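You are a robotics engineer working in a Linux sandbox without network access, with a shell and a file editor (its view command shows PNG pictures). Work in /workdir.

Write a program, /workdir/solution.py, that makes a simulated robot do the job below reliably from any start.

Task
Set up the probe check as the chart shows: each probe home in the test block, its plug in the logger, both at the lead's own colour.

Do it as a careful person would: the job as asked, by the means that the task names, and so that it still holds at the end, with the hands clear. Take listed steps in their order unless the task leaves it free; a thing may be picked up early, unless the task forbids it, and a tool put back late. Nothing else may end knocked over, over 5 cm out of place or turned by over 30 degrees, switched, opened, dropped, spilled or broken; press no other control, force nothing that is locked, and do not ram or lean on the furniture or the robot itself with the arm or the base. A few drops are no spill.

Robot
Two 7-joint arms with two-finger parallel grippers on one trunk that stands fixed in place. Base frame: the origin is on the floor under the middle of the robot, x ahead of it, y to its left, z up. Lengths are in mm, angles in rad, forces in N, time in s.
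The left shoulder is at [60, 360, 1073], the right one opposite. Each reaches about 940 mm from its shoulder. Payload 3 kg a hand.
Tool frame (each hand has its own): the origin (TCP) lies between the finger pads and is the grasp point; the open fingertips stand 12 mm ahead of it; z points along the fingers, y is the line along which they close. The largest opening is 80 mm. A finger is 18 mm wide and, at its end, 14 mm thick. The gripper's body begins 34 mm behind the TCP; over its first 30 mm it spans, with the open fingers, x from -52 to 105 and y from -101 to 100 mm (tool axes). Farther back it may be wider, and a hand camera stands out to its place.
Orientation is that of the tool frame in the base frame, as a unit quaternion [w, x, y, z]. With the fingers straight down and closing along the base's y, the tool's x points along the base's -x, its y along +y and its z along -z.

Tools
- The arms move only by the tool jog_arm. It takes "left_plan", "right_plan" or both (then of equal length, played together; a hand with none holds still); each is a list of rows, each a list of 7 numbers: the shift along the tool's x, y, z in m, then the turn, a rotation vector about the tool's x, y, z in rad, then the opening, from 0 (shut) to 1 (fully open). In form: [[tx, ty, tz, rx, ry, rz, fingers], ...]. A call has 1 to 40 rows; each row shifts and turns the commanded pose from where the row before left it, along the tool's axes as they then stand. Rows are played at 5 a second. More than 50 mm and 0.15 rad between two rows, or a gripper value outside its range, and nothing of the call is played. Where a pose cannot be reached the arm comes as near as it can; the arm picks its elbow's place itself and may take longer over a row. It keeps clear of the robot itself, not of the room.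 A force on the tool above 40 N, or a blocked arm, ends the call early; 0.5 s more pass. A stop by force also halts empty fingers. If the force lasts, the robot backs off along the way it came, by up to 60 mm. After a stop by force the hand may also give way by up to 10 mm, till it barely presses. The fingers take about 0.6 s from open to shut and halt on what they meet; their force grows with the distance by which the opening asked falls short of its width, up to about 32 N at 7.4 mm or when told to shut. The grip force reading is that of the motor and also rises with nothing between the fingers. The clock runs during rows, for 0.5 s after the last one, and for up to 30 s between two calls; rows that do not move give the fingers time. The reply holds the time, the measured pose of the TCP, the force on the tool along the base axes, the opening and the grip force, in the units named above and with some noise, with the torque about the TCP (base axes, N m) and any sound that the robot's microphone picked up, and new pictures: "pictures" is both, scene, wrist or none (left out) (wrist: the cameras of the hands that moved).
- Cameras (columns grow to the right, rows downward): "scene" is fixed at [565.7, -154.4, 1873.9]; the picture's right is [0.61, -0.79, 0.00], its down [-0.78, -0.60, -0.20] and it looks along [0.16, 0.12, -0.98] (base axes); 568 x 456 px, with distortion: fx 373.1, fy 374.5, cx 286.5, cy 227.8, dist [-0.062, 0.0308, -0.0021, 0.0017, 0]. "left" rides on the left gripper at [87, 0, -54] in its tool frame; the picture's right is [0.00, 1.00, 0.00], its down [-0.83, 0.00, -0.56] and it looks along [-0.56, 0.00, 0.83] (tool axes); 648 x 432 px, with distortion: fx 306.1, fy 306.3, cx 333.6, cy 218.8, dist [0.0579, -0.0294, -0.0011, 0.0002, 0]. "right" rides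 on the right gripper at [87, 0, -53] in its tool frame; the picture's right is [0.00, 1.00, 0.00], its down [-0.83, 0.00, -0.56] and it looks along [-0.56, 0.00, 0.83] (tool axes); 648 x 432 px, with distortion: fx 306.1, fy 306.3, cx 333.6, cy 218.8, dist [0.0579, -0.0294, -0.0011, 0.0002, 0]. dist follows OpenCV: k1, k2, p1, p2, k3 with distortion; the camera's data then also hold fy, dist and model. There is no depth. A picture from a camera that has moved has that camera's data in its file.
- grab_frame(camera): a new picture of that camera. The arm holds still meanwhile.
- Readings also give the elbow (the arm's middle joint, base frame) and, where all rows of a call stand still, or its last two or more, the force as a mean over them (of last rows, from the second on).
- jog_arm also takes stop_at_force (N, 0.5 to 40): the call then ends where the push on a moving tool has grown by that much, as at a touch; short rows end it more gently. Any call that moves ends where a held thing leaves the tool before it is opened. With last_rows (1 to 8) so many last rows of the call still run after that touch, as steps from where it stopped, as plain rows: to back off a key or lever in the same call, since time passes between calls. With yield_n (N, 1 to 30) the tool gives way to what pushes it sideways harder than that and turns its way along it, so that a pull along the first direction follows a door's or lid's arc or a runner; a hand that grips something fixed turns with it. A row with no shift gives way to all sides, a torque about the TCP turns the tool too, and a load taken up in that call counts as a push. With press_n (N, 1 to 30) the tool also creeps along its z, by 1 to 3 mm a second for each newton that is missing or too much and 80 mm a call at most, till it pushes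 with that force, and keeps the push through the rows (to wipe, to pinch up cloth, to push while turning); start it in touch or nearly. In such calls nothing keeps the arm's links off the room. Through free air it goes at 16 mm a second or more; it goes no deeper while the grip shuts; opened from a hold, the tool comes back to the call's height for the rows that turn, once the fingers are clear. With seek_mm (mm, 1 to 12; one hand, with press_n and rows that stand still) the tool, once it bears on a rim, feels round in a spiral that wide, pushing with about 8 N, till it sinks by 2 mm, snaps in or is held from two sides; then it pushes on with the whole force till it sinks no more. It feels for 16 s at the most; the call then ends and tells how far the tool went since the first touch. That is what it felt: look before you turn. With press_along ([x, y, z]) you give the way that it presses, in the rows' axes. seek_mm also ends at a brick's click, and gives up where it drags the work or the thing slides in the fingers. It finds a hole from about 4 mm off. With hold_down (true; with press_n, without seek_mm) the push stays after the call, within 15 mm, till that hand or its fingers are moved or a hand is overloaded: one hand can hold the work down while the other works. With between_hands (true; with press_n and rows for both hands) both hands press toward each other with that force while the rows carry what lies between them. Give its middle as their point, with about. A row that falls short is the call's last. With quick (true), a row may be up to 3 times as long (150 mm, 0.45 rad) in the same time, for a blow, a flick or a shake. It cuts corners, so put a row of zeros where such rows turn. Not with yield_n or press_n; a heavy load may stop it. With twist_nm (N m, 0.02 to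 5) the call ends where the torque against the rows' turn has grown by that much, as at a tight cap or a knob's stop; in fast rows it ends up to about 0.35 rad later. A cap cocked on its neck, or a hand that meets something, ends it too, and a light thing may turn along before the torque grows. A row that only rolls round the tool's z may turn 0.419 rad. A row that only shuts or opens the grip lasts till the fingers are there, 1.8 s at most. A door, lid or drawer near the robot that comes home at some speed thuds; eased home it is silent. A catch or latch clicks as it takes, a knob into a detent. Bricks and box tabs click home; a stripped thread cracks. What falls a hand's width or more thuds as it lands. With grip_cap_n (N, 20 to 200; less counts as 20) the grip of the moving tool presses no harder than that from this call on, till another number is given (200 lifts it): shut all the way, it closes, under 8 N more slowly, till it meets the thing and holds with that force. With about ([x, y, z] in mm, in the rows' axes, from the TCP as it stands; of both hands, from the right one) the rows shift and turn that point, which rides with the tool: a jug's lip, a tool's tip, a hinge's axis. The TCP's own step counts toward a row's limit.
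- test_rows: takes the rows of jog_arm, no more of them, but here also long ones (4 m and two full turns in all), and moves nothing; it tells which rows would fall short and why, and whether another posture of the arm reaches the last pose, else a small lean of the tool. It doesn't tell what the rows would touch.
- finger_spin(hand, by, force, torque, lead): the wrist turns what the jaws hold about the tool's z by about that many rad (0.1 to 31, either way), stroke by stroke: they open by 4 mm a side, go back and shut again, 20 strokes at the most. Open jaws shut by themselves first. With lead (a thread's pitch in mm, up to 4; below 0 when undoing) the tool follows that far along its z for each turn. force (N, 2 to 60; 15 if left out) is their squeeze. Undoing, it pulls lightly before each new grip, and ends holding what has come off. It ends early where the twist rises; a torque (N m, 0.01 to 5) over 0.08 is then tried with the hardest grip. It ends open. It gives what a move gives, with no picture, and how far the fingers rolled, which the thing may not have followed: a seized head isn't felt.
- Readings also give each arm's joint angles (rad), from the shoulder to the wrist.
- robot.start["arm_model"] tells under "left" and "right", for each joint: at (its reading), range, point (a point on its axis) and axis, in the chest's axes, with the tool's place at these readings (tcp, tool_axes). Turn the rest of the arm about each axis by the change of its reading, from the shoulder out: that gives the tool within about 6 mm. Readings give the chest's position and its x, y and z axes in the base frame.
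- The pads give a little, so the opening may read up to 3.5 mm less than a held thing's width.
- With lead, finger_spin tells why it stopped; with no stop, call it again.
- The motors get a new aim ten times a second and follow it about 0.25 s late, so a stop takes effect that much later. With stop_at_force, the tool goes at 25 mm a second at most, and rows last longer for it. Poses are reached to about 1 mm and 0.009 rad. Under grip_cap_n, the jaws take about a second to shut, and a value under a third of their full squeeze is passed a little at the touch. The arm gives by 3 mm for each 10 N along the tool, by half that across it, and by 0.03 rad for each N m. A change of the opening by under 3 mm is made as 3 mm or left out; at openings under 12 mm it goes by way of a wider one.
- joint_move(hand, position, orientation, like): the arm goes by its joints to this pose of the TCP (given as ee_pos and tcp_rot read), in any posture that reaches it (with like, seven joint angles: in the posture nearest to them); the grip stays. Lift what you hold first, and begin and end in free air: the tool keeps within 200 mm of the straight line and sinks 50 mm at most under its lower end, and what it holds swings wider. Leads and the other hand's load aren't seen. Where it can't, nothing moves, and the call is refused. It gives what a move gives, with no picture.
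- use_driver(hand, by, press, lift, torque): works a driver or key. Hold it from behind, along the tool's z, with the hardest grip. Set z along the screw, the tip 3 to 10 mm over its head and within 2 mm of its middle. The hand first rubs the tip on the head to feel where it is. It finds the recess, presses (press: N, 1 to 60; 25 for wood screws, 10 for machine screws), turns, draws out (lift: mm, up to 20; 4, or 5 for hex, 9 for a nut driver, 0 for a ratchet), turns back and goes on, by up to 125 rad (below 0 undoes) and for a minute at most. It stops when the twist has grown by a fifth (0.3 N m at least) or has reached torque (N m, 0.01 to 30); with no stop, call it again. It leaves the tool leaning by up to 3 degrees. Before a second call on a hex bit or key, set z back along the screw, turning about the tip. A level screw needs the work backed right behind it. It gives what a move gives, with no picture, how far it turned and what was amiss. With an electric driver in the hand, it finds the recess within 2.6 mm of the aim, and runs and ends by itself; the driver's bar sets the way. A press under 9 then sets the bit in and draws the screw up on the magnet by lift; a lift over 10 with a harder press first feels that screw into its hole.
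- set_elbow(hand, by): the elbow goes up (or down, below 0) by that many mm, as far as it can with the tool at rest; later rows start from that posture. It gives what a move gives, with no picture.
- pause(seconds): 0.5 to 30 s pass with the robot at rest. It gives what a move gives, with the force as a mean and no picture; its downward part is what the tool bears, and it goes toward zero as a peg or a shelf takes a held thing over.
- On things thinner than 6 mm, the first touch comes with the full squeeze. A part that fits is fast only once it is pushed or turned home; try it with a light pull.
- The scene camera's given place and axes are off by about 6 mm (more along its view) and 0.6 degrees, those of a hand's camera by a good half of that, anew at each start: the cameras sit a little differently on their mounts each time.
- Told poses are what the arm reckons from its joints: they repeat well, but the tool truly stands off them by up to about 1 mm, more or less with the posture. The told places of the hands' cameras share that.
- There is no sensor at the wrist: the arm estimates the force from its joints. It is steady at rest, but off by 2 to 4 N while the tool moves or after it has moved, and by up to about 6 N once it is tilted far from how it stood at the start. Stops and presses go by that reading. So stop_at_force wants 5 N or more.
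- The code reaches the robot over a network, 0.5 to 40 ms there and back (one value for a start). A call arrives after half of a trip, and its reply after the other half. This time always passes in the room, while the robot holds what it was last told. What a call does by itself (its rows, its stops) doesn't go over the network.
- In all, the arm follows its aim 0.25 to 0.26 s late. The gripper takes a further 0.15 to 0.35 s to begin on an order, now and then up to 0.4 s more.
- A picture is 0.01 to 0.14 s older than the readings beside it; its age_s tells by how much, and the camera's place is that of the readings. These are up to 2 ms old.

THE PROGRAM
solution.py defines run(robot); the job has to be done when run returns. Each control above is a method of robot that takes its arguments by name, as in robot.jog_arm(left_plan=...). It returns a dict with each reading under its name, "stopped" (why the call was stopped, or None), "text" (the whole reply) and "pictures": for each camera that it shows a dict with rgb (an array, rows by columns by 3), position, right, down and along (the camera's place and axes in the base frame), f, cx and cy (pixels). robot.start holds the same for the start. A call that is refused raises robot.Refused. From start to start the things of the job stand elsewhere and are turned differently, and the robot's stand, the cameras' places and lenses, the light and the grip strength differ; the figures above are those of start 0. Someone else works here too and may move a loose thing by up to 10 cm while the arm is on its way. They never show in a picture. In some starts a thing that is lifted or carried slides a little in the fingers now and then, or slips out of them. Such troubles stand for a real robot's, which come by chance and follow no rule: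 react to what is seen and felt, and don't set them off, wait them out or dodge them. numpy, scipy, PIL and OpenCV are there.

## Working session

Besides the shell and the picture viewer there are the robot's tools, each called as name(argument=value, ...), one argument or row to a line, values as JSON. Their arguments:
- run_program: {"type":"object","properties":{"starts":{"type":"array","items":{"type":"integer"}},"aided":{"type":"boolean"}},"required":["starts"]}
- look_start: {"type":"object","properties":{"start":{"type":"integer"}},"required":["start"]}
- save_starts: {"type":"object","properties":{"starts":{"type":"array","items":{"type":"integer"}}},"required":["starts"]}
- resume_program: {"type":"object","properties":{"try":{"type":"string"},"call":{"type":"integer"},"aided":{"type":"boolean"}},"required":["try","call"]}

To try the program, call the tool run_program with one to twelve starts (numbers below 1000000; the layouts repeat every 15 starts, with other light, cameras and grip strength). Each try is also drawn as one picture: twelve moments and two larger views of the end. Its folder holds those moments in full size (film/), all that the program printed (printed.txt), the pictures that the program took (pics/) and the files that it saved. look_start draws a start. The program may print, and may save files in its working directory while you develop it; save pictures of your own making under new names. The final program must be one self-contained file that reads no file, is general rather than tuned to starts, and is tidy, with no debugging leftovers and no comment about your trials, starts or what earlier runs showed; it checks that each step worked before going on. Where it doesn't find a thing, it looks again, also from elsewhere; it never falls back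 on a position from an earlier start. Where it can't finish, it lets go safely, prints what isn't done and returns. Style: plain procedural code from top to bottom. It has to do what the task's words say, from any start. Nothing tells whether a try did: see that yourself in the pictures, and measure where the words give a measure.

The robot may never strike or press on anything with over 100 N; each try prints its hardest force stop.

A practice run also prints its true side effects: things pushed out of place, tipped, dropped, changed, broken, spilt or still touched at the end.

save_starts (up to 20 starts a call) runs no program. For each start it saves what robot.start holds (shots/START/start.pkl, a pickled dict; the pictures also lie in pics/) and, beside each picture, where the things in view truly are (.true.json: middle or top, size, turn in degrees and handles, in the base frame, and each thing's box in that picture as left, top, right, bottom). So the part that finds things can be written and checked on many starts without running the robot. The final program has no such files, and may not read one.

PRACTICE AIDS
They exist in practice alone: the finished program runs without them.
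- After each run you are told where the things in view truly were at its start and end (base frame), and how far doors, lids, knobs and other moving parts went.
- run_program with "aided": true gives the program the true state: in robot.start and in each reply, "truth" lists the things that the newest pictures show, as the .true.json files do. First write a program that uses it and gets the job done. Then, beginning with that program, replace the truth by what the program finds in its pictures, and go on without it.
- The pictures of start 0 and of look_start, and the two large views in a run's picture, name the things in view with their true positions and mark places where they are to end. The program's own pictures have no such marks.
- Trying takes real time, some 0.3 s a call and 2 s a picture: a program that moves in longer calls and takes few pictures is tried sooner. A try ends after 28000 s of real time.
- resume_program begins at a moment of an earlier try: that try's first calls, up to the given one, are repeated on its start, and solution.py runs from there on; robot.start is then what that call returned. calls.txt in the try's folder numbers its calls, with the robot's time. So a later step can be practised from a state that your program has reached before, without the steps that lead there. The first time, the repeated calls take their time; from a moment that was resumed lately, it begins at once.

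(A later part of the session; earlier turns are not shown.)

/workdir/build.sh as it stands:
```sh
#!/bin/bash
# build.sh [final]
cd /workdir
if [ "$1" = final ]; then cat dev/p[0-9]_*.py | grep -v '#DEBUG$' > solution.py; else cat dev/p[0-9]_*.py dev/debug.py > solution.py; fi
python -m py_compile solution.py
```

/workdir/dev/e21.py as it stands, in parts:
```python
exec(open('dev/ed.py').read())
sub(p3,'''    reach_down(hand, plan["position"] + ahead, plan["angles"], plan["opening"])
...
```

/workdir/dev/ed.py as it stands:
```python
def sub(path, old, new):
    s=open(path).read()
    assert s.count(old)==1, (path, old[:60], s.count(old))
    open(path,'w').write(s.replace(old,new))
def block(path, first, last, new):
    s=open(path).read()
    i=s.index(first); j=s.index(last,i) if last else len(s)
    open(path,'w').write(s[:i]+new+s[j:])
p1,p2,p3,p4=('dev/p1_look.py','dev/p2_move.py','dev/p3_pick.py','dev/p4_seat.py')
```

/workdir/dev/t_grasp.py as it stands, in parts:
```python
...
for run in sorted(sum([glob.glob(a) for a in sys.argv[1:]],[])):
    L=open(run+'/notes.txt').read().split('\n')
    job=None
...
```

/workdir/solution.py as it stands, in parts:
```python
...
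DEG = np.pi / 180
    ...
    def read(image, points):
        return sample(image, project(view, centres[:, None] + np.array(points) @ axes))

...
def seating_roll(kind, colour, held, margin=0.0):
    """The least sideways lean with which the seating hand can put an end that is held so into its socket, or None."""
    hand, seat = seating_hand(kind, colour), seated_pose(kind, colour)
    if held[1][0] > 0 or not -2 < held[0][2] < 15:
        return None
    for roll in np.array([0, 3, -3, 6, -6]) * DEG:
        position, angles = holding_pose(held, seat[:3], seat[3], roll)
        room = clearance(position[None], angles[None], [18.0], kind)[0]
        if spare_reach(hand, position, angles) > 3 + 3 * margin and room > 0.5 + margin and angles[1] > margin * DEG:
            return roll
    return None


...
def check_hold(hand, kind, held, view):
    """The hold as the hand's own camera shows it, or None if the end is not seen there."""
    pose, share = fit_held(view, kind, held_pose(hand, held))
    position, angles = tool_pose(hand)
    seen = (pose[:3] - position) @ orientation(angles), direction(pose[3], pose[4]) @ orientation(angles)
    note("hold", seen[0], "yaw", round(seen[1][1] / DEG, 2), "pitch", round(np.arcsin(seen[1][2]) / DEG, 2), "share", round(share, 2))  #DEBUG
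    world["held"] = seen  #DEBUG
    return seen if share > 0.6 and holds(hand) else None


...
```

```bash
cd /workdir && python - <<'E'
import re,glob,numpy as np
P=[]
for run in sorted(glob.glob('/workdir/runs/02[46]*')):
    for l in open(run+'/notes.txt'):
        m=re.match(r'\[(\d+)\] hold .* pitch (\S+) share (\S+)',l)
        if m and float(m.group(3))>0.6: P.append(float(m.group(2)))
print(np.histogram(P,[-20,0,5,10,15,20,24,26,28,30,50]))
exec(open('dev/ed.py').read())
sub(p3,'share > 0.6 and','share > 0.52 and')
sub(p3,'''    if held[1][0] > 0 or not -2 < held[0][2] < 15:''','''    if held[1][0] > -np.cos(29 * DEG) or not -2 < held[0][2] < 15:''')
E
./build.sh final; wc solution.py; awk 'length>132' solution.py | wc -l; sed -n 43,420p solution.py
```

```text
(array([   3,   36,  274, 1703,   68,    5,    1,    0,    0,    0]), array([-20,   0,   5,  10,  15,  20,  24,  26,  28,  30,  50]))
 1488 10382 78585 solution.py
4

world = {}


# ---------------------------------------------------------------- geometry and fitting

def unit(vectors):
    return vectors / (np.linalg.norm(vectors, axis=-1, keepdims=True) + 1e-9)


def ramp(x, low, high):
    return np.clip((x - low) / (high - low), 0.0, 1.0)


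def direction(heading, tilt=0.0):
    heading, tilt = np.broadcast_arrays(heading, tilt)
    return np.stack([np.cos(heading) * np.cos(tilt), np.sin(heading) * np.cos(tilt), np.sin(tilt)], -1)


def nearest_turn(angle, near):
    return angle + 2 * np.pi * np.round((near - angle) / (2 * np.pi))


def combinations(*choices):
    return np.stack(np.meshgrid(*choices, indexing="ij"), -1).reshape(-1, len(choices)).astype(float)


def grid(x0, x1, y0, y1, z, step):
    x, y = np.meshgrid(np.arange(x0, x1, step), np.arange(y0, y1, step), indexing="ij")
    return np.stack([x, y, np.full(x.shape, z)], -1).astype(float)


def solve(residuals, prior, spread, start, tolerance, rounds=6):
    """Robust Gauss-Newton fit of pixel residuals, held to a prior."""
    x, spread = np.array(start, float), np.asarray(spread, float)
    for _ in range(rounds):
        r = residuals(x)
        jacobian = np.array([(residuals(x + 1e-3 * s) - r) / 1e-3 for s in np.diag(spread)]).T
        weights = 0.25 / (1 + (r / tolerance) ** 2)
        normal = (jacobian.T * weights) @ jacobian + np.eye(len(x))
        x -= spread * np.linalg.solve(normal, jacobian.T @ (weights * r) + (x - prior) / spread)
    return x


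def climb(score, start, spread, rounds=8, count=200):
    """Random search that narrows down on the best scores."""
    random, best, spread = np.random.default_rng(0), np.array(start, float), np.array(spread, float)
    for _ in range(rounds):
        trials = best + spread * random.standard_normal((count, len(best)))
        trials[0] = best
        elite = trials[np.argsort(-score(trials))[:count // 8]]
        best, spread = elite.mean(0), 0.3 * spread + 0.7 * elite.std(0)
    return best, float(score(best[None])[0])


# ---------------------------------------------------------------- pictures

def with_fix(view, fix):
    """The view with its camera shifted (mm) and turned (centirad) from where it is told to be."""
    return dict(view, position=view["told"] + fix[:3] @ view["told_axes"],
                axes=Rotation.from_rotvec(fix[3:6] / 100).as_matrix() @ view["told_axes"])


def plain_view(picture, fix):
    u, _, v = np.linalg.svd(np.array([picture[k] for k in ("right", "down", "along")], float))
    rgb = cv2.GaussianBlur(np.asarray(picture["rgb"], np.float32), (0, 0), 0.6)
    return with_fix(dict(picture, rgb=rgb, told=np.array(picture["position"], float), told_axes=u @ v), fix)


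def project(view, points):
    q = (points - view["position"]) @ view["axes"].T
    depth = np.maximum(q[..., 2], 1e-3)
    x, y = np.clip(q[..., 0] / depth, -1.5, 1.5), np.clip(q[..., 1] / depth, -1.5, 1.5)
    k1, k2, p1, p2, k3 = view["dist"]
    r = x * x + y * y
    s = 1 + r * (k1 + r * (k2 + r * k3))
    u = x * s + 2 * p1 * x * y + p2 * (r + 2 * x * x)
    v = y * s + p1 * (r + 2 * y * y) + 2 * p2 * x * y
    return np.stack([view["f"] * u + view["cx"], view["fy"] * v + view["cy"]], -1)


def sample(image, pixels, outside=0.0):
    flat = pixels.reshape(-1, 2).astype(np.float32)
    count = len(flat)
    flat = np.pad(flat, ((0, 512 - count % 512), (0, 0))).reshape(-1, 512, 2)
    values = cv2.remap(image, flat, None, cv2.INTER_LINEAR, borderValue=(outside,) * 4)
    return values.reshape((-1,) + image.shape[2:])[:count].reshape(pixels.shape[:-1] + image.shape[2:])


def chroma(rgb):
    logs = np.log(rgb + 4.0)
    return np.stack([logs[..., 0] - logs[..., 1], logs[..., 1] - logs[..., 2]], -1)


def table_colour(view):
    """The commonest colour on the table's top: the white balance for this camera."""
    colours = sample(view["rgb"], project(view, grid(520, 900, -450, 450, TABLE, 5)), -1e3).reshape(-1, 3)
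    colours = colours[colours.min(1) > 50]
    tints = chroma(colours)
    centre = np.median(tints, 0)
    for share in (60, 45, 30, 30):
        distance = np.linalg.norm(tints - centre, axis=1)
        near = distance <= np.percentile(distance, share)
        centre = tints[near].mean(0)
    return np.median(colours[near], 0)


def add_shades(view, table):
    """Adds to the view how much each pixel looks like each lead's colour, like black and like bare table."""
    tint = chroma(view["rgb"]) - chroma(table)
    hue, saturation = np.arctan2(tint[..., 1], tint[..., 0]) / DEG, np.hypot(tint[..., 0], tint[..., 1])
    value, bare = np.log(view["rgb"].max(2) + 4.0), saturation < 0.05
    value -= np.median(value[bare]) if bare.mean() > 0.15 else np.log(0.9 * table.max())
    view.update(soft=np.sqrt(view["rgb"]), value=value.astype(np.float32), shades={})
    view["vivid"] = ramp(np.linalg.norm(tint + [0.05, 0.12], axis=2), 0.15, 0.45).astype(np.float32)
    view["black"] = (ramp(value, -0.5, -1.2) * ramp(saturation, 0.7, 0.4)).astype(np.float32)
    view["bare"] = (ramp(saturation, 0.14, 0.07) * ramp(value, -1.2, -0.8)).astype(np.float32)
    for name, (centre, width, least, most, darkest, brightest) in COLOURS.items():
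        shade = ramp(np.abs((hue - centre + 180) % 360 - 180), 1.25 * width, 0.75 * width)
        shade *= ramp(saturation, 0.7 * least, 1.3 * least) * ramp(saturation, 1.15 * most, 0.85 * most)
        shade *= ramp(value, darkest - 0.2, darkest + 0.2) * ramp(value, brightest + 0.1, brightest - 0.1)
        view["shades"][name] = shade.astype(np.float32)
    return view


def find_edges(view, pixels, across, span, width=1.5):
    """The strongest edge within span of each pixel, along the given directions, and whether it is a clear one."""
    steps = np.reshape(span, (-1, 1)) * np.linspace(-1, 1, 41) + np.zeros((len(pixels), 1))
    lines, half = pixels[:, None] + steps[..., None] * across[:, None], 0.5 * across[:, None]
    slope = np.linalg.norm(sample(view["soft"], lines + half, np.nan) - sample(view["soft"], lines - half, np.nan), axis=2)
    inside, slope = np.isfinite(slope).all(1), np.nan_to_num(slope) + 1e-4
    peak = steps[np.arange(len(steps)), slope.argmax(1)]
    weights = slope ** 3 * (np.abs(steps - peak[:, None]) < np.reshape(width, (-1, 1)))
    found = pixels + ((weights * steps).sum(1) / weights.sum(1))[:, None] * across
    return found, inside & (slope.max(1) > 0.25) & (np.abs(peak) < 0.95 * span)


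# ---------------------------------------------------------------- the rows of sockets: (x, y, z, yaw) of their middles

def row_axes(row):
    return np.array([direction(row[3]), direction(row[3] + np.pi / 2), UP])


def socket_place(kind, colour):
    row = world["rows"][kind]
    return row[:3] + SPACING * (3.5 - world["order"][kind].index(colour)) * row_axes(row)[1]


def row_marks(kind):
    """Points on each socket's coloured disc and on its label on the top, in the row's axes."""
    shape = UNITS[kind]
    marks = [(0, 9.5 * np.cos(a), 9.5 * np.sin(a)) for a in np.arange(4) * np.pi / 2]
    marks += [(shape["label"] + a, b, shape["top"]) for a in (-4.5, 4.5) for b in (-6.5, 6.5)]
    return np.array(marks) + SPACING * (3.5 - np.arange(8))[:, None, None] * [0, 1, 0]


def search_row(view, kind):
    """The best place for a row of eight evenly spaced patches of colour, and its score."""
    shape, step, layers = UNITS[kind], 2.0, []
    for height in (shape["height"], shape["height"] + shape["top"]):
        points = grid(450, 1050, -450, 450, TABLE + height, step)
        layers.append(cv2.GaussianBlur(sample(view["vivid"], project(view, points)), (0, 0), 0.8))
    best = (None, -np.inf)
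    for yaw in np.arange(-30, 30.1, 1.5) * DEG:
        score = 0.0
        for layer, back, spread in zip(layers, (0.0, shape["label"]), (7.0, 5.0)):
            kernel = np.zeros((101, 161), np.float32)
            marks = [(SPACING * (k - 3.5) + side, 1 / 16) for k in range(8) for side in (-spread, spread)]
            for along, weight in marks + [(SPACING * (k - 3), -1 / 7) for k in range(7)]:
                spot = (along * direction(yaw + np.pi / 2) + back * direction(yaw)) / step
                kernel[50 + round(spot[0]), 80 + round(spot[1])] += weight
            score = score + cv2.filter2D(layer, -1, kernel, borderType=cv2.BORDER_CONSTANT) / 2
        at = np.unravel_index(score.argmax(), score.shape)
        if score[at] > best[1]:
            best = (np.array([*points[at][:2], TABLE + shape["height"], yaw]), float(score[at]))
    return best


def read_colours(view, kind, row):
    """Gives each socket its colour; the row may be a socket or two off. Returns row, colours and how well they match."""
    best = (row, None, -1.0)
    for shift in (0, -1, 1, -2, 2):
        moved = row + [*(shift * SPACING * row_axes(row)[1]), 0]
        pixels = project(view, moved[:3] + row_marks(kind) @ row_axes(moved))
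        match = np.array([sample(shade, pixels).mean(1) for shade in view["shades"].values()]).T
        sockets, colours = linear_sum_assignment(-match)
        if match[sockets, colours].mean() > best[2]:
            best = (moved, [list(COLOURS)[c] for c in colours], match[sockets, colours].mean())
    return best


def row_outline(kind):
    shape, points, normals = UNITS[kind], [], []
    for k in range(8):
        middle = np.array([0.0, SPACING * (3.5 - k), 0.0])
        for angle in np.arange(32) * np.pi / 16:
            normals.append([0.0, np.cos(angle), np.sin(angle)])
            points.append(middle + DISC * np.array(normals[-1]))
        for along in (-0.6, -0.2, 0.2, 0.6):
            for a, b in ((1, along), (-1, along), (along, 1), (along, -1)):
                normals.append([int(a), int(b), 0.0])
                points.append(middle + [shape["label"] + 7.0 * a, 9.0 * b, shape["top"]])
    return np.array(points), np.array(normals)


def trace_row(view, kind, row, reach):
    """Where the outlines of the discs and labels show in the picture, within reach (mm) of their expected places."""
    local, normals = row_outline(kind)
    points, normals = row[:3] + local @ row_axes(row), normals @ row_axes(row)
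    tangents = np.cross(normals, np.where(local[:, 2:] > DISC + 1, UP, row_axes(row)[0]))
    pixels = project(view, points)
    across = unit(project(view, points + 0.5 * tangents) - pixels)[:, ::-1] * [1, -1]
    scale = np.sum((project(view, points + normals) - pixels) * across, 1)
    across, scale = across * np.sign(scale)[:, None], np.abs(scale)
    found, clear = find_edges(view, pixels, across, np.maximum(reach * scale, 2.0), np.maximum(0.6 * scale, 1.5))
    gap = np.maximum(1.2 * scale, 2.0)[:, None] * across
    for k, colour in enumerate(world["order"][kind]):
        part, shade = slice(48 * k, 48 * k + 48), view["shades"][colour]
        clear[part] &= sample(shade, found[part] - gap[part]) - sample(shade, found[part] + gap[part]) > 0.4
    clear &= scale > 0.3
    return local[clear], found[clear], across[clear]


def row_misfit(view, row, edges):
    local, found, across = edges
    return np.sum((project(view, row[:3] + local @ row_axes(row)) - found) * across, 1)


def refine_row(view, kind, start, spread):
    """The row's pose near a first guess, the edges that show it, and how many of them fit (0 if too few do)."""
    row = start
    for reach in (3.5, 2.0, 1.0):
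        edges = trace_row(view, kind, row, reach)
        row = solve(lambda r: row_misfit(view, r, edges), start, spread, row, reach / 3, 4)
    fitting = np.sum(np.abs(row_misfit(view, row, edges)) < 1.1)
    return row, edges, fitting * (fitting >= max(35, 0.65 * len(edges[0])))


def fit_row(view, kind):
    """The row's pose in this picture and the edges that show it, or None. It counts as moved only if that fits clearly better."""
    last, marks = world["rows"][kind], row_marks(kind)
    near, far = np.arange(-14, 14.1, 1.0), np.arange(-130, 130.1, 3.25)
    best = refine_row(view, kind, last, [0.8, 0.8, 0.4, 0.005])
    for trials in (combinations(near, near, [0], [0]), combinations(far, far, [0], np.arange(-24, 25, 3) * DEG)):
        score = []
        for turn in np.unique(trials[:, 3]):
            rows = last + trials[trials[:, 3] == turn]
            points = rows[:, None, None, :3] + marks @ row_axes(rows[0])
            seen = [sample(view["shades"][c], project(view, points[:, k])) for k, c in enumerate(world["order"][kind])]
            score.append(np.c_[np.sum(seen, (0, 2)), rows])
        score = np.concatenate(score)
        moved = refine_row(view, kind, score[score[:, 0] >= score[:, 0].max() - 0.3, 1:].mean(0), [4.0, 4.0, 1.0, 0.02])
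        best = moved if moved[2] > max(best[2] + 15, 50) else best
        if best[2]:
            return best[:2]
    return None


def unit_box(kind):
    """Middle, axes and half sizes of the block or the logger."""
    shape, row = UNITS[kind], world["rows"][kind]
    tall = shape["height"] + shape["top"]
    middle = np.array([*(row[:3] + shape["depth"] / 2 * row_axes(row)[0])[:2], TABLE + tall / 2])
    return middle, row_axes(row), np.array([shape["depth"] / 2, shape["width"], tall / 2])


def surfaces(height):
    """Grids of points at this height over the table, over the block's top and over the logger's."""
    tops = [middle + grid(-half[0], half[0], -half[1], half[1], half[2] + height, 1.5) @ axes
            for middle, axes, half in map(unit_box, UNITS)]
    return [grid(460, 1030, -750, 750, TABLE + height, 1.5)] + tops


def hidden(view, points):
    """Whether the block or the logger stands between the camera and each point."""
    result = np.zeros(points.shape[:-1], bool)
    for kind in UNITS:
        middle, axes, half = unit_box(kind)
        start, way = (view["position"] - middle) @ axes.T, (points - view["position"]) @ axes.T + 1e-9
        low, high = (-half - start) / way, (half - start) / way
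        result |= np.minimum(low, high).max(-1) < np.minimum(np.maximum(low, high).min(-1), 1.0)
    return result


# ---------------------------------------------------------------- the ends of the leads

def end_score(view, colour, kind, poses):
    """How well the picture shows this end at each of the poses: about 1.6 at best."""
    half, radius, pin = (ENDS[kind][k] for k in ("half", "radius", "pin"))
    centres, along = poses[:, :3], direction(poses[:, 3], poses[:, 4])
    sight = unit(centres - view["position"])
    across = unit(np.cross(along, sight))
    ahead = np.sign(np.sum(along * sight, 1))[:, None] * np.cross(along, across)
    axes = np.stack([along, across, ahead], 1)

    def read(image, points):
        return sample(image, project(view, centres[:, None] + np.array(points) @ axes))

    shade, stations = view["shades"][colour], np.linspace(1.2 - half, half - 1.2, 7)
    grip = read(shade, [(s, k * (radius - 1.5), 0) for s in stations for k in (-1, 0, 1)]).mean(1)
    beside = read(shade, [(s, k * (radius + 1.3), 0) for s in stations for k in (-1, 1)]).mean(1)
    beyond = read(shade, [(s * (half + d), k * 4, s * 0.7 * radius) for k in (-1, 1) for s, d in ((1, 1.5), (1, 5), (-1, 1.5))])
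    boot = read(view["black"], [(-half - s, k * 1.2, -2) for s in (2, 5, 8) for k in (-1, 1)]).mean(1)
    lines = read(view["value"], [(s, k, 0) for s in np.linspace(half + 6, half + pin - 2, 5) for k in (-5, -1, 0, 1, 5)])
    lines = lines.reshape(-1, 5, 5)
    metal = ramp(np.abs(lines[..., 1:4] - lines[..., [0, 4]].mean(2, keepdims=True)).mean(2), 0.0, 0.25).mean(1)
    return grip * (1 + 0.5 * boot + 0.2 * metal) - 0.6 * beside - 0.5 * beyond.mean(1)


def spot_ends(view, colour):
    """Everything in the picture that may be an end of this lead, lying on the table or on a unit; the best first."""
    found = []
    for points, doubt in zip(surfaces(7.0), (0.0, 0.25, 0.25)):
        plan = cv2.blur(sample(view["shades"][colour], project(view, points)), (7, 7))
        count, labels = cv2.connectedComponents((plan > 0.62).astype(np.uint8))
        for blob in (points[labels == label] for label in range(1, count)):
            if not 8 < len(blob) < 900 or hidden(view, blob).mean() > 0.5:
                continue
            middle, tries = blob.mean(0), []
            main = np.linalg.svd(blob - middle, full_matrices=False)[2][0]
            for kind, shape in ENDS.items():
                for turn in (0, np.pi):
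                    start = [*middle[:2], middle[2] - 7.0 + shape["radius"], np.arctan2(main[1], main[0]) + turn, 0.0]
                    pose, score = climb(lambda poses: end_score(view, colour, kind, poses), start, [5, 5, 0, 0.25, 0], 7, 120)
                    tries.append(dict(kind=kind, pose=pose, score=score - doubt))
            found.append(max(tries, key=lambda end: end["score"]))
    return sorted(found, key=lambda end: -end["score"])


def cord_pieces(view, colour, near):
    """Poses of short straight pieces of this lead's cord, on the table or on a unit; the nearest to a place first."""
    pieces = []
    for points in surfaces(CORD["radius"]):
        seen = ((sample(view["shades"][colour], project(view, points)) > 0.5) & ~hidden(view, points)).astype(np.uint8)
        thick = cv2.dilate(cv2.erode(seen, np.ones((6, 6), np.uint8)), np.ones((21, 21), np.uint8))
        cord = points[seen > thick]
        for point in cord[::5]:
            piece = cord[np.linalg.norm(cord - point, axis=1) < CORD["half"]]
            _, spread, axes = np.linalg.svd(piece - piece.mean(0))
            if len(piece) > 25 and spread[0] > 3.5 * spread[1] and all(np.linalg.norm(p[:3] - point) > 15 for p in pieces):
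                pieces.append(np.r_[piece.mean(0), np.arctan2(axes[0, 1], axes[0, 0]), 0.0])
    return sorted(pieces, key=lambda piece: np.linalg.norm(piece[:2] - near[:2]))


def end_outline(kind):
    """Marks on an end's outline as the holding hand sees it: station, radius, angle, whether lengthwise, and part."""
    half, rim, pin = ENDS[kind]["half"], ENDS[kind]["radius"] + 0.28, ENDS[kind]["pin"]
    marks = [(-half, 4.0, a, 0, 0) for a in np.linspace(-95, 95, 13)]
    marks += [(-half - 10.3 * t, 4.0 - 1.33 * t, a, 1, 0) for t in (0.25, 0.45, 0.65, 0.85) for a in (-108, 108)]
    marks += [(1.05 - half, rim, s * a, 0, 1) for a in np.linspace(85, 140, 8) for s in (-1, 1)]
    marks += [(-half - 10.3, 1.75, a, 0, 1) for a in (-30, -10, 10, 30)]
    marks += [(half - (2.6 if kind == "probe" else 0.4), rim, a, 0, 2) for a in np.linspace(-50, 50, 13)]
    if kind == "probe":
        marks += [(half + pin - d, 1.9, a, 1, 2) for d in (3, 6, 9, 12) for a in (-88, 88)]
        marks += [(half + pin, 1.5, a, 0, 2) for a in (-25, 0, 25)]
    return np.array(marks) * [1, 1, DEG, 1, 1]


def outline_pixels(view, marks, poses):
    """Where the marks show for each pose, and the outward direction across the outline there."""
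    centres, along = poses[:, None, :3], direction(poses[:, 3], poses[:, 4])[:, None]
    side = unit(np.cross(along, view["position"] - centres))
    station, radius, angle, lengthwise = (marks[:, i, None] for i in range(4))
    out = np.cos(angle) * np.cross(side, along) + np.sin(angle) * side
    points = centres + station * along + radius * out
    tangents = np.where(lengthwise, along + 0.13 * out * (station < 0), np.cross(along, out))
    pixels = project(view, points)
    across = unit(project(view, points + 0.2 * tangents) - pixels)[..., ::-1] * [1, -1]
    return pixels, across * np.sign(np.sum((project(view, points + 0.2 * out) - pixels) * across, -1))[..., None]


def outline_score(view, marks, poses, gap=1.5):
    pixels, across = outline_pixels(view, marks, poses)
    step = sample(view["soft"], pixels + gap * across) - sample(view["soft"], pixels - gap * across)
    step = np.where(marks[:, 4] == 0, np.maximum(step.max(-1), 0), np.linalg.norm(step, axis=-1))
    return (step / (step + 1.0)).mean(1)
```

```bash
cd /workdir && ./build.sh final && grep -n -E "note\(|tag\(|FILM|film\(|resumed|PROBES_ONLY|DEBUG|open\(|pickle" solution.py; python -m pyflakes solution.py 2>&1 | head; cp solution.py dev/final_a.py; md5sum solution.py; df -h /workdir | tail -1
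```

```text
python3.13: No module named pyflakes
36b95541018f09129ca92423c7dd3acb  solution.py
/dev/vda        252G   17G   65G  21% /
```

run_program(
  starts=[105,102,97,100,103,93,96,95,92,98,104,99],
)

```text
start 105: the program ran to its end; ended at 1512 s after 599 calls; force stops 0; side effects: none; picture: runs/030_start105/film.png
truly, at the start (base frame, mm): red lead middle [753.0, 319.0, 743.0]; red probe middle [718.0, 191.0, 747.0], turned -7.0 degrees; red plug middle [759.0, 206.0, 746.0], turned -7.0 degrees; blue lead middle [903.0, -279.0, 743.0]; blue probe middle [884.0, -147.0, 747.0], turned -180.0 degrees; blue plug middle [922.0, -167.0, 746.0], turned 0.0 degrees; green lead middle [545.0, 278.0, 743.0]; green probe middle [570.0, 146.0, 747.0], turned -160.0 degrees; green plug middle [603.0, 180.0, 746.0], turned 20.0 degrees; yellow lead middle [681.0, -386.0, 743.0]; yellow probe middle [644.0, -258.0, 747.0], turned -170.0 degrees; yellow plug middle [685.0, -273.0, 746.0], turned -176.0 degrees; white lead middle [848.0, 341.0, 743.0]; white probe middle [881.0, 211.0, 747.0], turned -157.0 degrees; white plug middle [911.0, 247.0, 746.0], turned 23.0 degrees; brown lead middle [738.0, -379.0, 743.0]
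truly, at the end (base frame, mm): red lead middle [603.0, 140.0, 767.0]; red probe middle [654.0, 98.0, 762.0], turned 93.0 degrees; red plug middle [737.0, 106.0, 820.0], turned 94.0 degrees; blue lead middle [621.0, 121.0, 767.0]; blue probe middle [655.0, 66.0, 762.0], turned 92.0 degrees; blue plug middle [738.0, 74.0, 820.0], turned 93.0 degrees; green lead middle [606.0, 78.0, 771.0]; green probe middle [656.0, 34.0, 762.0], turned -89.0 degrees; green plug middle [739.0, 42.0, 820.0], turned 92.0 degrees; yellow lead middle [609.0, 53.0, 779.0]; yellow probe middle [657.0, 2.0, 762.0], turned 92.0 degrees; yellow plug middle [740.0, 10.0, 820.0], turned 92.0 degrees; white lead middle [632.0, -89.0, 778.0]; white probe middle [658.0, -30.0, 762.0], turned 92.0 degrees; white plug middle [742.0, -22.0, 820.0], turned 91.0 degrees; brown lead middle [615.0, -108.0, 772.0]
All probes and plugs are home.

start 102: the program ran to its end; ended at 2243 s after 892 calls; force stops 48, the hardest at 72 N; side effects: none; picture: runs/030_start102/film.png
truly, at the start (base frame, mm): red lead middle [706.0, 295.0, 743.0]; red probe middle [729.0, 163.0, 747.0], turned 16.0 degrees; red plug middle [759.0, 195.0, 746.0], turned 18.0 degrees; blue lead middle [829.0, -405.0, 743.0]; blue probe middle [888.0, -286.0, 747.0], turned 147.0 degrees; blue plug middle [908.0, -324.0, 746.0], turned -35.0 degrees; green lead middle [552.0, 360.0, 743.0]; green probe middle [585.0, 231.0, 747.0], turned -157.0 degrees; green plug middle [615.0, 266.0, 746.0], turned 23.0 degrees; yellow lead middle [640.0, -409.0, 743.0]; yellow probe middle [653.0, -276.0, 747.0], turned 166.0 degrees; yellow plug middle [686.0, -305.0, 746.0], turned -14.0 degrees; white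 lead middle [832.0, 328.0, 743.0]; white probe middle [844.0, 195.0, 747.0], turned -166.0 degrees; white plug middle [880.0, 225.0, 746.0], turned 14.0 degrees; brown lead middle [750.0, -460.0, 743.0]
truly, at the end (base frame, mm): red lead middle [557.0, 219.0, 772.0]; red probe middle [591.0, 195.0, 762.0], turned 83.0 degrees; red plug middle [673.0, 136.0, 820.0], turned -94.0 degrees; blue lead middle [578.0, 203.0, 779.0]; blue probe middle [587.0, 163.0, 762.0], turned 82.0 degrees; blue plug middle [671.0, 105.0, 820.0], turned 92.0 degrees; green lead middle [555.0, 150.0, 775.0]; green probe middle [582.0, 131.0, 762.0], turned 81.0 degrees; green plug middle [671.0, 72.0, 820.0], turned -93.0 degrees; yellow lead middle [563.0, 134.0, 781.0]; yellow probe middle [577.0, 100.0, 762.0], turned 82.0 degrees; yellow plug middle [670.0, 40.0, 820.0], turned -89.0 degrees; white lead middle [529.0, 1.0, 769.0]; white probe middle [573.0, 68.0, 762.0], turned 82.0 degrees; white plug middle [669.0, 8.0, 820.0], turned -75.0 degrees; brown lead middle [525.0, -22.0, 759.0]
All probes and plugs are home.

start 97: the program ran to its end; ended at 1464 s after 580 calls; force stops 0; side effects: none; picture: runs/030_start97/film.png
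truly, at the start (base frame, mm): red lead middle [730.0, 441.0, 743.0]; red probe middle [726.0, 308.0, 747.0], turned 6.0 degrees; red plug middle [762.0, 332.0, 746.0], turned 6.0 degrees; blue lead middle [818.0, -258.0, 743.0]; blue probe middle [865.0, -134.0, 747.0], turned 151.0 degrees; blue plug middle [888.0, -170.0, 746.0], turned -29.0 degrees; green lead middle [594.0, 431.0, 743.0]; green probe middle [563.0, 301.0, 747.0], turned 176.0 degrees; green plug middle [607.0, 319.0, 746.0], turned -4.0 degrees; yellow lead middle [627.0, -115.0, 743.0]; yellow probe middle [565.0, 4.0, 747.0], turned -166.0 degrees; yellow plug middle [606.0, -7.0, 746.0], turned 14.0 degrees; white lead middle [874.0, 488.0, 743.0]; white probe middle [839.0, 359.0, 747.0], turned 174.0 degrees; white plug middle [882.0, 375.0, 746.0], turned -6.0 degrees; brown lead middle [706.0, -248.0, 744.0]
truly, at the end (base frame, mm): red lead middle [612.0, 246.0, 770.0]; red probe middle [660.0, 198.0, 762.0], turned 93.0 degrees; red plug middle [742.0, 211.0, 820.0], turned 95.0 degrees; blue lead middle [625.0, 223.0, 776.0]; blue probe middle [662.0, 166.0, 762.0], turned 92.0 degrees; blue plug middle [744.0, 179.0, 820.0], turned 95.0 degrees; green lead middle [608.0, 176.0, 777.0]; green probe middle [663.0, 134.0, 762.0], turned -89.0 degrees; green plug middle [748.0, 147.0, 820.0], turned 93.0 degrees; yellow lead middle [615.0, 151.0, 770.0]; yellow probe middle [662.0, 102.0, 762.0], turned 93.0 degrees; yellow plug middle [750.0, 115.0, 820.0], turned 94.0 degrees; white lead middle [642.0, 12.0, 777.0]; white probe middle [665.0, 70.0, 762.0], turned 92.0 degrees; white plug middle [753.0, 83.0, 820.0], turned 94.0 degrees; brown lead middle [619.0, 10.0, 778.0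]
All probes and plugs are home.

start 100: the program ran to its end; ended at 1466 s after 587 calls; force stops 0; side effects: none; picture: runs/030_start100/film.png
truly, at the start (base frame, mm): red lead middle [755.0, 314.0, 744.0]; red probe middle [719.0, 185.0, 747.0], turned 170.0 degrees; red plug middle [758.0, 202.0, 746.0], turned 179.0 degrees; blue lead middle [887.0, -389.0, 743.0]; blue probe middle [883.0, -256.0, 747.0], turned 174.0 degrees; blue plug middle [919.0, -280.0, 746.0], turned -6.0 degrees; green lead middle [571.0, 260.0, 743.0]; green probe middle [542.0, 130.0, 747.0], turned 176.0 degrees; green plug middle [585.0, 147.0, 746.0], turned -4.0 degrees; yellow lead middle [651.0, -363.0, 743.0]; yellow probe middle [637.0, -230.0, 747.0], turned 178.0 degrees; yellow plug middle [674.0, -252.0, 746.0], turned -2.0 degrees; white lead middle [794.0, 298.0, 743.0]; white probe middle [819.0, 165.0, 747.0], turned -160.0 degrees; white plug middle [850.0, 203.0, 746.0], turned 14.0 degrees; brown lead middle [771.0, -441.0, 743.0]
truly, at the end (base frame, mm): red lead middle [613.0, 104.0, 768.0]; red probe middle [664.0, 62.0, 762.0], turned -91.0 degrees; red plug middle [747.0, 67.0, 820.0], turned 90.0 degrees; blue lead middle [631.0, 89.0, 765.0]; blue probe middle [664.0, 30.0, 762.0], turned 90.0 degrees; blue plug middle [745.0, 35.0, 820.0], turned 88.0 degrees; green lead middle [613.0, 43.0, 770.0]; green probe middle [664.0, -2.0, 762.0], turned -91.0 degrees; green plug middle [744.0, 3.0, 820.0], turned 51.0 degrees; yellow lead middle [614.0, 17.0, 773.0]; yellow probe middle [665.0, -34.0, 762.0], turned 90.0 degrees; yellow plug middle [742.0, -29.0, 820.0], turned 88.0 degrees; white lead middle [618.0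, -114.0, 778.0]; white probe middle [663.0, -66.0, 762.0], turned 90.0 degrees; white plug middle [741.0, -61.0, 820.0], turned 86.0 degrees; brown lead middle [611.0, -141.0, 774.0]
All probes and plugs are home.

start 103: the program ran to its end; ended at 1500 s after 600 calls; force stops 1, the hardest at 40 N; side effects: none; picture: runs/030_start103/film.png
truly, at the start (base frame, mm): red lead middle [765.0, 270.0, 743.0]; red probe middle [727.0, 142.0, 747.0], turned -9.0 degrees; red plug middle [768.0, 156.0, 746.0], turned -9.0 degrees; blue lead middle [832.0, -492.0, 743.0]; blue probe middle [821.0, -359.0, 747.0], turned 177.0 degrees; blue plug middle [858.0, -382.0, 746.0], turned -3.0 degrees; green lead middle [573.0, 137.0, 743.0]; green probe middle [572.0, 4.0, 747.0], turned -171.0 degrees; green plug middle [610.0, 30.0, 746.0], turned 9.0 degrees; yellow lead middle [643.0, -507.0, 743.0]; yellow probe middle [645.0, -373.0, 747.0], turned 171.0 degrees; yellow plug middle [679.0, -399.0, 746.0], turned -9.0 degrees; white lead middle [840.0, 291.0, 743.0]; white probe middle [813.0, 160.0, 747.0], turned 177.0 degrees; white plug middle [856.0, 178.0, 746.0], turned -3.0 degrees; brown lead middle [721.0, -462.0, 743.0]
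truly, at the end (base frame, mm): red lead middle [619.0, 50.0, 768.0]; red probe middle [656.0, 3.0, 762.0], turned 88.0 degrees; red plug middle [753.0, 5.0, 820.0], turned -103.0 degrees; blue lead middle [633.0, 30.0, 768.0]; blue probe middle [654.0, -29.0, 762.0], turned 87.0 degrees; blue plug middle [752.0, -27.0, 820.0], turned 88.0 degrees; green lead middle [616.0, -13.0, 771.0]; green probe middle [653.0, -61.0, 762.0], turned -94.0 degrees; green plug middle [751.0, -59.0, 820.0], turned -89.0 degrees; yellow lead middle [626.0, -31.0, 776.0]; yellow probe middle [651.0, -93.0, 762.0], turned 87.0 degrees; yellow plug middle [749.0, -91.0, 820.0], turned 88.0 degrees; white lead middle [618.0, -173.0, 778.0]; white probe middle [650.0, -125.0, 762.0], turned 87.0 degrees; white plug middle [748.0, -123.0, 820.0], turned 86.0 degrees; brown lead middle [619.0, -202.0, 771.0]
All probes and plugs are home.

start 93: the program ran to its end; ended at 1421 s after 576 calls; force stops 1, the hardest at 40 N; side effects: none; picture: runs/030_start93/film.png
truly, at the start (base frame, mm): red lead middle [753.0, 487.0, 743.0]; red probe middle [720.0, 357.0, 747.0], turned -6.0 degrees; red plug middle [761.0, 373.0, 746.0], turned -6.0 degrees; blue lead middle [902.0, -289.0, 743.0]; blue probe middle [840.0, -171.0, 747.0], turned -160.0 degrees; blue plug middle [883.0, -178.0, 746.0], turned 19.0 degrees; green lead middle [564.0, 408.0, 743.0]; green probe middle [560.0, 275.0, 747.0], turned -172.0 degrees; green plug middle [599.0, 300.0, 746.0], turned 7.0 degrees; yellow lead middle [608.0, -260.0, 743.0]; yellow probe middle [650.0, -133.0, 747.0], turned 154.0 degrees; yellow plug middle [676.0, -168.0, 746.0], turned -26.0 degrees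; white lead middle [872.0, 484.0, 743.0]; white probe middle [813.0, 365.0, 747.0], turned 160.0 degrees; white plug middle [860.0, 369.0, 746.0], turned -20.0 degrees; brown lead middle [760.0, -302.0, 743.0]
truly, at the end (base frame, mm): red lead middle [623.0, 254.0, 767.0]; red probe middle [668.0, 202.0, 762.0], turned 89.0 degrees; red plug middle [759.0, 219.0, 820.0], turned -98.0 degrees; blue lead middle [629.0, 229.0, 771.0]; blue probe middle [666.0, 170.0, 762.0], turned -94.0 degrees; blue plug middle [758.0, 187.0, 820.0], turned 89.0 degrees; green lead middle [620.0, 192.0, 771.0]; green probe middle [666.0, 138.0, 762.0], turned -93.0 degrees; green plug middle [756.0, 155.0, 820.0], turned 46.0 degrees; yellow lead middle [622.0, 163.0, 773.0]; yellow probe middle [665.0, 106.0, 762.0], turned 86.0 degrees; yellow plug middle [755.0, 123.0, 820.0], turned 90.0 degrees; white lead middle [638.0, 25.0, 779.0]; white probe middle [664.0, 74.0, 762.0], turned 88.0 degrees; white plug middle [754.0, 91.0, 820.0], turned 79.0 degrees; brown lead middle [622.0, 5.0, 776.0]
All probes and plugs are home.

start 96: the program ran to its end; ended at 1483 s after 598 calls; force stops 2, the hardest at 40 N; side effects: none; picture: runs/030_start96/film.png
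truly, at the start (base frame, mm): red lead middle [738.0, 326.0, 743.0]; red probe middle [722.0, 194.0, 747.0], turned 0.0 degrees; red plug middle [760.0, 215.0, 746.0], turned -180.0 degrees; blue lead middle [808.0, -398.0, 743.0]; blue probe middle [818.0, -265.0, 747.0], turned 169.0 degrees; blue plug middle [853.0, -294.0, 746.0], turned 167.0 degrees; green lead middle [593.0, 251.0, 743.0]; green probe middle [564.0, 121.0, 747.0], turned 177.0 degrees; green plug middle [607.0, 139.0, 746.0], turned -3.0 degrees; yellow lead middle [652.0, -420.0, 743.0]; yellow probe middle [650.0, -287.0, 747.0], turned 173.0 degrees; yellow plug middle [686.0, -312.0, 746.0], turned -7.0 degrees; white lead middle [800.0, 344.0, 743.0]; white probe middle [807.0, 209.0, 747.0], turned -166.0 degrees; white plug middle [843.0, 239.0, 746.0], turned 14.0 degrees; brown lead middle [761.0, -403.0, 743.0]
truly, at the end (base frame, mm): red lead middle [622.0, 89.0, 768.0]; red probe middle [685.0, 48.0, 762.0], turned 92.0 degrees; red plug middle [754.0, 60.0, 820.0], turned -92.0 degrees; blue lead middle [629.0, 56.0, 768.0]; blue probe middle [685.0, 16.0, 762.0], turned -89.0 degrees; blue plug middle [754.0, 28.0, 820.0], turned -87.0 degrees; green lead middle [624.0, 29.0, 770.0]; green probe middle [686.0, -16.0, 762.0], turned -90.0 degrees; green plug middle [754.0, -4.0, 820.0], turned -93.0 degrees; yellow lead middle [627.0, 4.0, 777.0]; yellow probe middle [687.0, -48.0, 762.0], turned 91.0 degrees; yellow plug middle [755.0, -36.0, 820.0], turned 92.0 degrees; white lead middle [629.0, -48.0, 803.0]; white probe middle [687.0, -80.0, 762.0], turned -96.0 degrees; white plug middle [755.0, -68.0, 820.0], turned 90.0 degrees; brown lead middle [631.0, -152.0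, 773.0]
All probes and plugs are home.

start 95: the program ran to its end; ended at 1503 s after 600 calls; force stops 0; side effects: none; picture: runs/030_start95/film.png
truly, at the start (base frame, mm): red lead middle [742.0, 376.0, 743.0]; red probe middle [723.0, 244.0, 747.0], turned 0.0 degrees; red plug middle [762.0, 264.0, 746.0], turned 0.0 degrees; blue lead middle [890.0, -357.0, 743.0]; blue probe middle [890.0, -223.0, 747.0], turned 172.0 degrees; blue plug middle [925.0, -249.0, 746.0], turned -8.0 degrees; green lead middle [558.0, 340.0, 743.0]; green probe middle [547.0, 206.0, 747.0], turned -176.0 degrees; green plug middle [587.0, 230.0, 746.0], turned 4.0 degrees; yellow lead middle [669.0, -358.0, 743.0]; yellow probe middle [650.0, -226.0, 747.0], turned -180.0 degrees; yellow plug middle [688.0, -246.0, 746.0], turned 0.0 degrees; white lead middle [827.0, 351.0, 743.0]; white probe middle [819.0, 218.0, 747.0], turned -174.0 degrees; white plug middle [859.0, 242.0, 746.0], turned 6.0 degrees; brown lead middle [730.0, -377.0, 743.0]
truly, at the end (base frame, mm): red lead middle [613.0, 155.0, 768.0]; red probe middle [660.0, 105.0, 762.0], turned 92.0 degrees; red plug middle [751.0, 122.0, 820.0], turned -98.0 degrees; blue lead middle [628.0, 123.0, 769.0]; blue probe middle [661.0, 73.0, 762.0], turned -89.0 degrees; blue plug middle [748.0, 90.0, 820.0], turned 84.0 degrees; green lead middle [611.0, 93.0, 770.0]; green probe middle [661.0, 41.0, 762.0], turned -90.0 degrees; green plug middle [746.0, 58.0, 820.0], turned -91.0 degrees; yellow lead middle [617.0, 73.0, 778.0]; yellow probe middle [661.0, 9.0, 762.0], turned 91.0 degrees; yellow plug middle [744.0, 26.0, 820.0], turned 87.0 degrees; white lead middle [632.0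, -73.0, 780.0]; white probe middle [661.0, -23.0, 762.0], turned 91.0 degrees; white plug middle [742.0, -6.0, 820.0], turned 85.0 degrees; brown lead middle [612.0, -91.0, 773.0]
All probes and plugs are home.

start 92: the program ran to its end; ended at 1589 s after 629 calls; force stops 1, the hardest at 40 N; side effects: none; picture: runs/030_start92/film.png
truly, at the start (base frame, mm): red lead middle [763.0, 364.0, 743.0]; red probe middle [730.0, 234.0, 747.0], turned -6.0 degrees; red plug middle [770.0, 251.0, 746.0], turned -6.0 degrees; blue lead middle [832.0, -366.0, 743.0]; blue probe middle [826.0, -233.0, 747.0], turned 174.0 degrees; blue plug middle [862.0, -257.0, 746.0], turned -6.0 degrees; green lead middle [534.0, 311.0, 743.0]; green probe middle [550.0, 178.0, 747.0], turned -164.0 degrees; green plug middle [583.0, 209.0, 746.0], turned -164.0 degrees; yellow lead middle [630.0, -251.0, 743.0]; yellow probe middle [601.0, -121.0, 747.0], turned -176.0 degrees; yellow plug middle [641.0, -138.0, 746.0], turned 4.0 degrees; white lead middle [877.0, 364.0, 743.0]; white probe middle [862.0, 231.0, 747.0], turned -177.0 degrees; white plug middle [903.0, 254.0, 746.0], turned 3.0 degrees; brown lead middle [750.0, -361.0, 743.0]
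truly, at the end (base frame, mm): red lead middle [608.0, 149.0, 767.0]; red probe middle [662.0, 106.0, 762.0], turned 92.0 degrees; red plug middle [742.0, 120.0, 820.0], turned 106.0 degrees; blue lead middle [629.0, 136.0, 767.0]; blue probe middle [663.0, 74.0, 762.0], turned 91.0 degrees; blue plug middle [744.0, 88.0, 820.0], turned 95.0 degrees; green lead middle [611.0, 88.0, 771.0]; green probe middle [664.0, 42.0, 762.0], turned -90.0 degrees; green plug middle [746.0, 56.0, 820.0], turned 91.0 degrees; yellow lead middle [620.0, 69.0, 775.0]; yellow probe middle [664.0, 10.0, 762.0], turned 92.0 degrees; yellow plug middle [747.0, 24.0, 820.0], turned -88.0 degrees; white lead middle [642.0, -79.0, 779.0]; white probe middle [665.0, -22.0, 762.0], turned 91.0 degrees; white plug middle [749.0, -8.0, 820.0], turned 93.0 degrees; brown lead middle [621.0, -96.0, 773.0]
All probes and plugs are home.

start 98: the program ran to its end; ended at 1504 s after 597 calls; force stops 1, the hardest at 40 N; side effects: none; picture: runs/030_start98/film.png
truly, at the start (base frame, mm): red lead middle [744.0, 351.0, 743.0]; red probe middle [719.0, 220.0, 747.0], turned -2.0 degrees; red plug middle [758.0, 239.0, 746.0], turned -3.0 degrees; blue lead middle [844.0, -341.0, 743.0]; blue probe middle [843.0, -208.0, 747.0], turned 172.0 degrees; blue plug middle [878.0, -233.0, 746.0], turned -8.0 degrees; green lead middle [616.0, 230.0, 743.0]; green probe middle [573.0, 120.0, 747.0], turned 148.0 degrees; green plug middle [619.0, 115.0, 746.0], turned -32.0 degrees; yellow lead middle [642.0, -316.0, 743.0]; yellow probe middle [640.0, -182.0, 747.0], turned 173.0 degrees; yellow plug middle [675.0, -207.0, 746.0], turned -7.0 degrees; white lead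 middle [818.0, 362.0, 743.0]; white probe middle [855.0, 234.0, 747.0], turned -155.0 degrees; white plug middle [885.0, 270.0, 746.0], turned 25.0 degrees; brown lead middle [712.0, -388.0, 743.0]
truly, at the end (base frame, mm): red lead middle [630.0, 156.0, 760.0]; red probe middle [674.0, 94.0, 762.0], turned 92.0 degrees; red plug middle [754.0, 125.0, 820.0], turned -104.0 degrees; blue lead middle [628.0, 125.0, 769.0]; blue probe middle [675.0, 62.0, 762.0], turned 91.0 degrees; blue plug middle [756.0, 93.0, 820.0], turned 91.0 degrees; green lead middle [615.0, 72.0, 770.0]; green probe middle [676.0, 30.0, 762.0], turned -90.0 degrees; green plug middle [756.0, 61.0, 820.0], turned 82.0 degrees; yellow lead middle [625.0, 62.0, 776.0]; yellow probe middle [676.0, -2.0, 762.0], turned 91.0 degrees; yellow plug middle [756.0, 29.0, 820.0], turned 91.0 degrees; white lead middle [645.0, -77.0, 780.0]; white probe middle [677.0, -34.0, 762.0], turned 91.0 degrees; white plug middle [757.0, -3.0, 820.0], turned -83.0 degrees; brown lead middle [634.0, -99.0, 774.0]
All probes and plugs are home.

start 104: the program ran to its end; ended at 1578 s after 626 calls; force stops 1, the hardest at 40 N; side effects: none; picture: runs/030_start104/film.png
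truly, at the start (base frame, mm): red lead middle [745.0, 396.0, 743.0]; red probe middle [718.0, 265.0, 747.0], turned -3.0 degrees; red plug middle [758.0, 283.0, 746.0], turned -3.0 degrees; blue lead middle [880.0, -293.0, 743.0]; blue probe middle [865.0, -161.0, 747.0], turned 178.0 degrees; blue plug middle [903.0, -182.0, 746.0], turned -2.0 degrees; green lead middle [576.0, 434.0, 743.0]; green probe middle [542.0, 305.0, 747.0], turned 174.0 degrees; green plug middle [586.0, 321.0, 746.0], turned -6.0 degrees; yellow lead middle [637.0, -354.0, 743.0]; yellow probe middle [649.0, -220.0, 747.0], turned 167.0 degrees; yellow plug middle [680.0, -251.0, 746.0], turned -16.0 degrees; white lead middle [858.0, 401.0, 743.0]; white probe middle [840.0, 269.0, 747.0], turned -178.0 degrees; white plug middle [882.0, 290.0, 746.0], turned 1.0 degrees; brown lead middle [735.0, -323.0, 743.0]
truly, at the end (base frame, mm): red lead middle [627.0, 206.0, 767.0]; red probe middle [675.0, 152.0, 762.0], turned 91.0 degrees; red plug middle [752.0, 165.0, 820.0], turned 92.0 degrees; blue lead middle [624.0, 173.0, 773.0]; blue probe middle [675.0, 120.0, 762.0], turned 89.0 degrees; blue plug middle [751.0, 133.0, 820.0], turned 89.0 degrees; green lead middle [620.0, 113.0, 774.0]; green probe middle [674.0, 88.0, 762.0], turned -91.0 degrees; green plug middle [751.0, 101.0, 820.0], turned -91.0 degrees; yellow lead middle [618.0, 102.0, 771.0]; yellow probe middle [674.0, 56.0, 762.0], turned 89.0 degrees; yellow plug middle [751.0, 69.0, 820.0], turned 90.0 degrees; white lead middle [634.0, -26.0, 779.0]; white probe middle [672.0, 24.0, 762.0], turned 89.0 degrees; white plug middle [750.0, 37.0, 820.0], turned 84.0 degrees; brown lead middle [621.0, -44.0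, 773.0]
All probes and plugs are home.

start 99: the program ran to its end; ended at 1511 s after 600 calls; force stops 0; side effects: none; picture: runs/030_start99/film.png
truly, at the start (base frame, mm): red lead middle [753.0, 358.0, 743.0]; red probe middle [727.0, 227.0, 747.0], turned -2.0 degrees; red plug middle [765.0, 245.0, 746.0], turned -178.0 degrees; blue lead middle [901.0, -375.0, 743.0]; blue probe middle [859.0, -248.0, 747.0], turned -170.0 degrees; blue plug middle [900.0, -262.0, 746.0], turned 10.0 degrees; green lead middle [571.0, 303.0, 743.0]; green probe middle [553.0, 171.0, 747.0], turned -179.0 degrees; green plug middle [595.0, 192.0, 746.0], turned 1.0 degrees; yellow lead middle [673.0, -354.0, 743.0]; yellow probe middle [650.0, -223.0, 747.0], turned -178.0 degrees; yellow plug middle [689.0, -242.0, 746.0], turned 2.0 degrees; white lead middle [780.0, 359.0, 745.0]; white probe middle [837.0, 229.0, 747.0], turned 27.0 degrees; white plug middle [847.0, 284.0, 746.0], turned 21.0 degrees; brown lead middle [746.0, -368.0, 743.0]
truly, at the end (base frame, mm): red lead middle [612.0, 169.0, 767.0]; red probe middle [650.0, 128.0, 762.0], turned 90.0 degrees; red plug middle [748.0, 124.0, 820.0], turned -94.0 degrees; blue lead middle [619.0, 144.0, 768.0]; blue probe middle [649.0, 96.0, 762.0], turned 89.0 degrees; blue plug middle [747.0, 92.0, 820.0], turned -93.0 degrees; green lead middle [610.0, 108.0, 772.0]; green probe middle [649.0, 64.0, 762.0], turned -92.0 degrees; green plug middle [745.0, 61.0, 820.0], turned 84.0 degrees; yellow lead middle [617.0, 86.0, 777.0]; yellow probe middle [649.0, 32.0, 762.0], turned 89.0 degrees; yellow plug middle [745.0, 29.0, 820.0], turned 89.0 degrees; white lead middle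 [609.0, -49.0, 777.0]; white probe middle [648.0, 0.0, 762.0], turned -91.0 degrees; white plug middle [744.0, -4.0, 820.0], turned 88.0 degrees; brown lead middle [607.0, -79.0, 772.0]
All probes and plugs are home.
```

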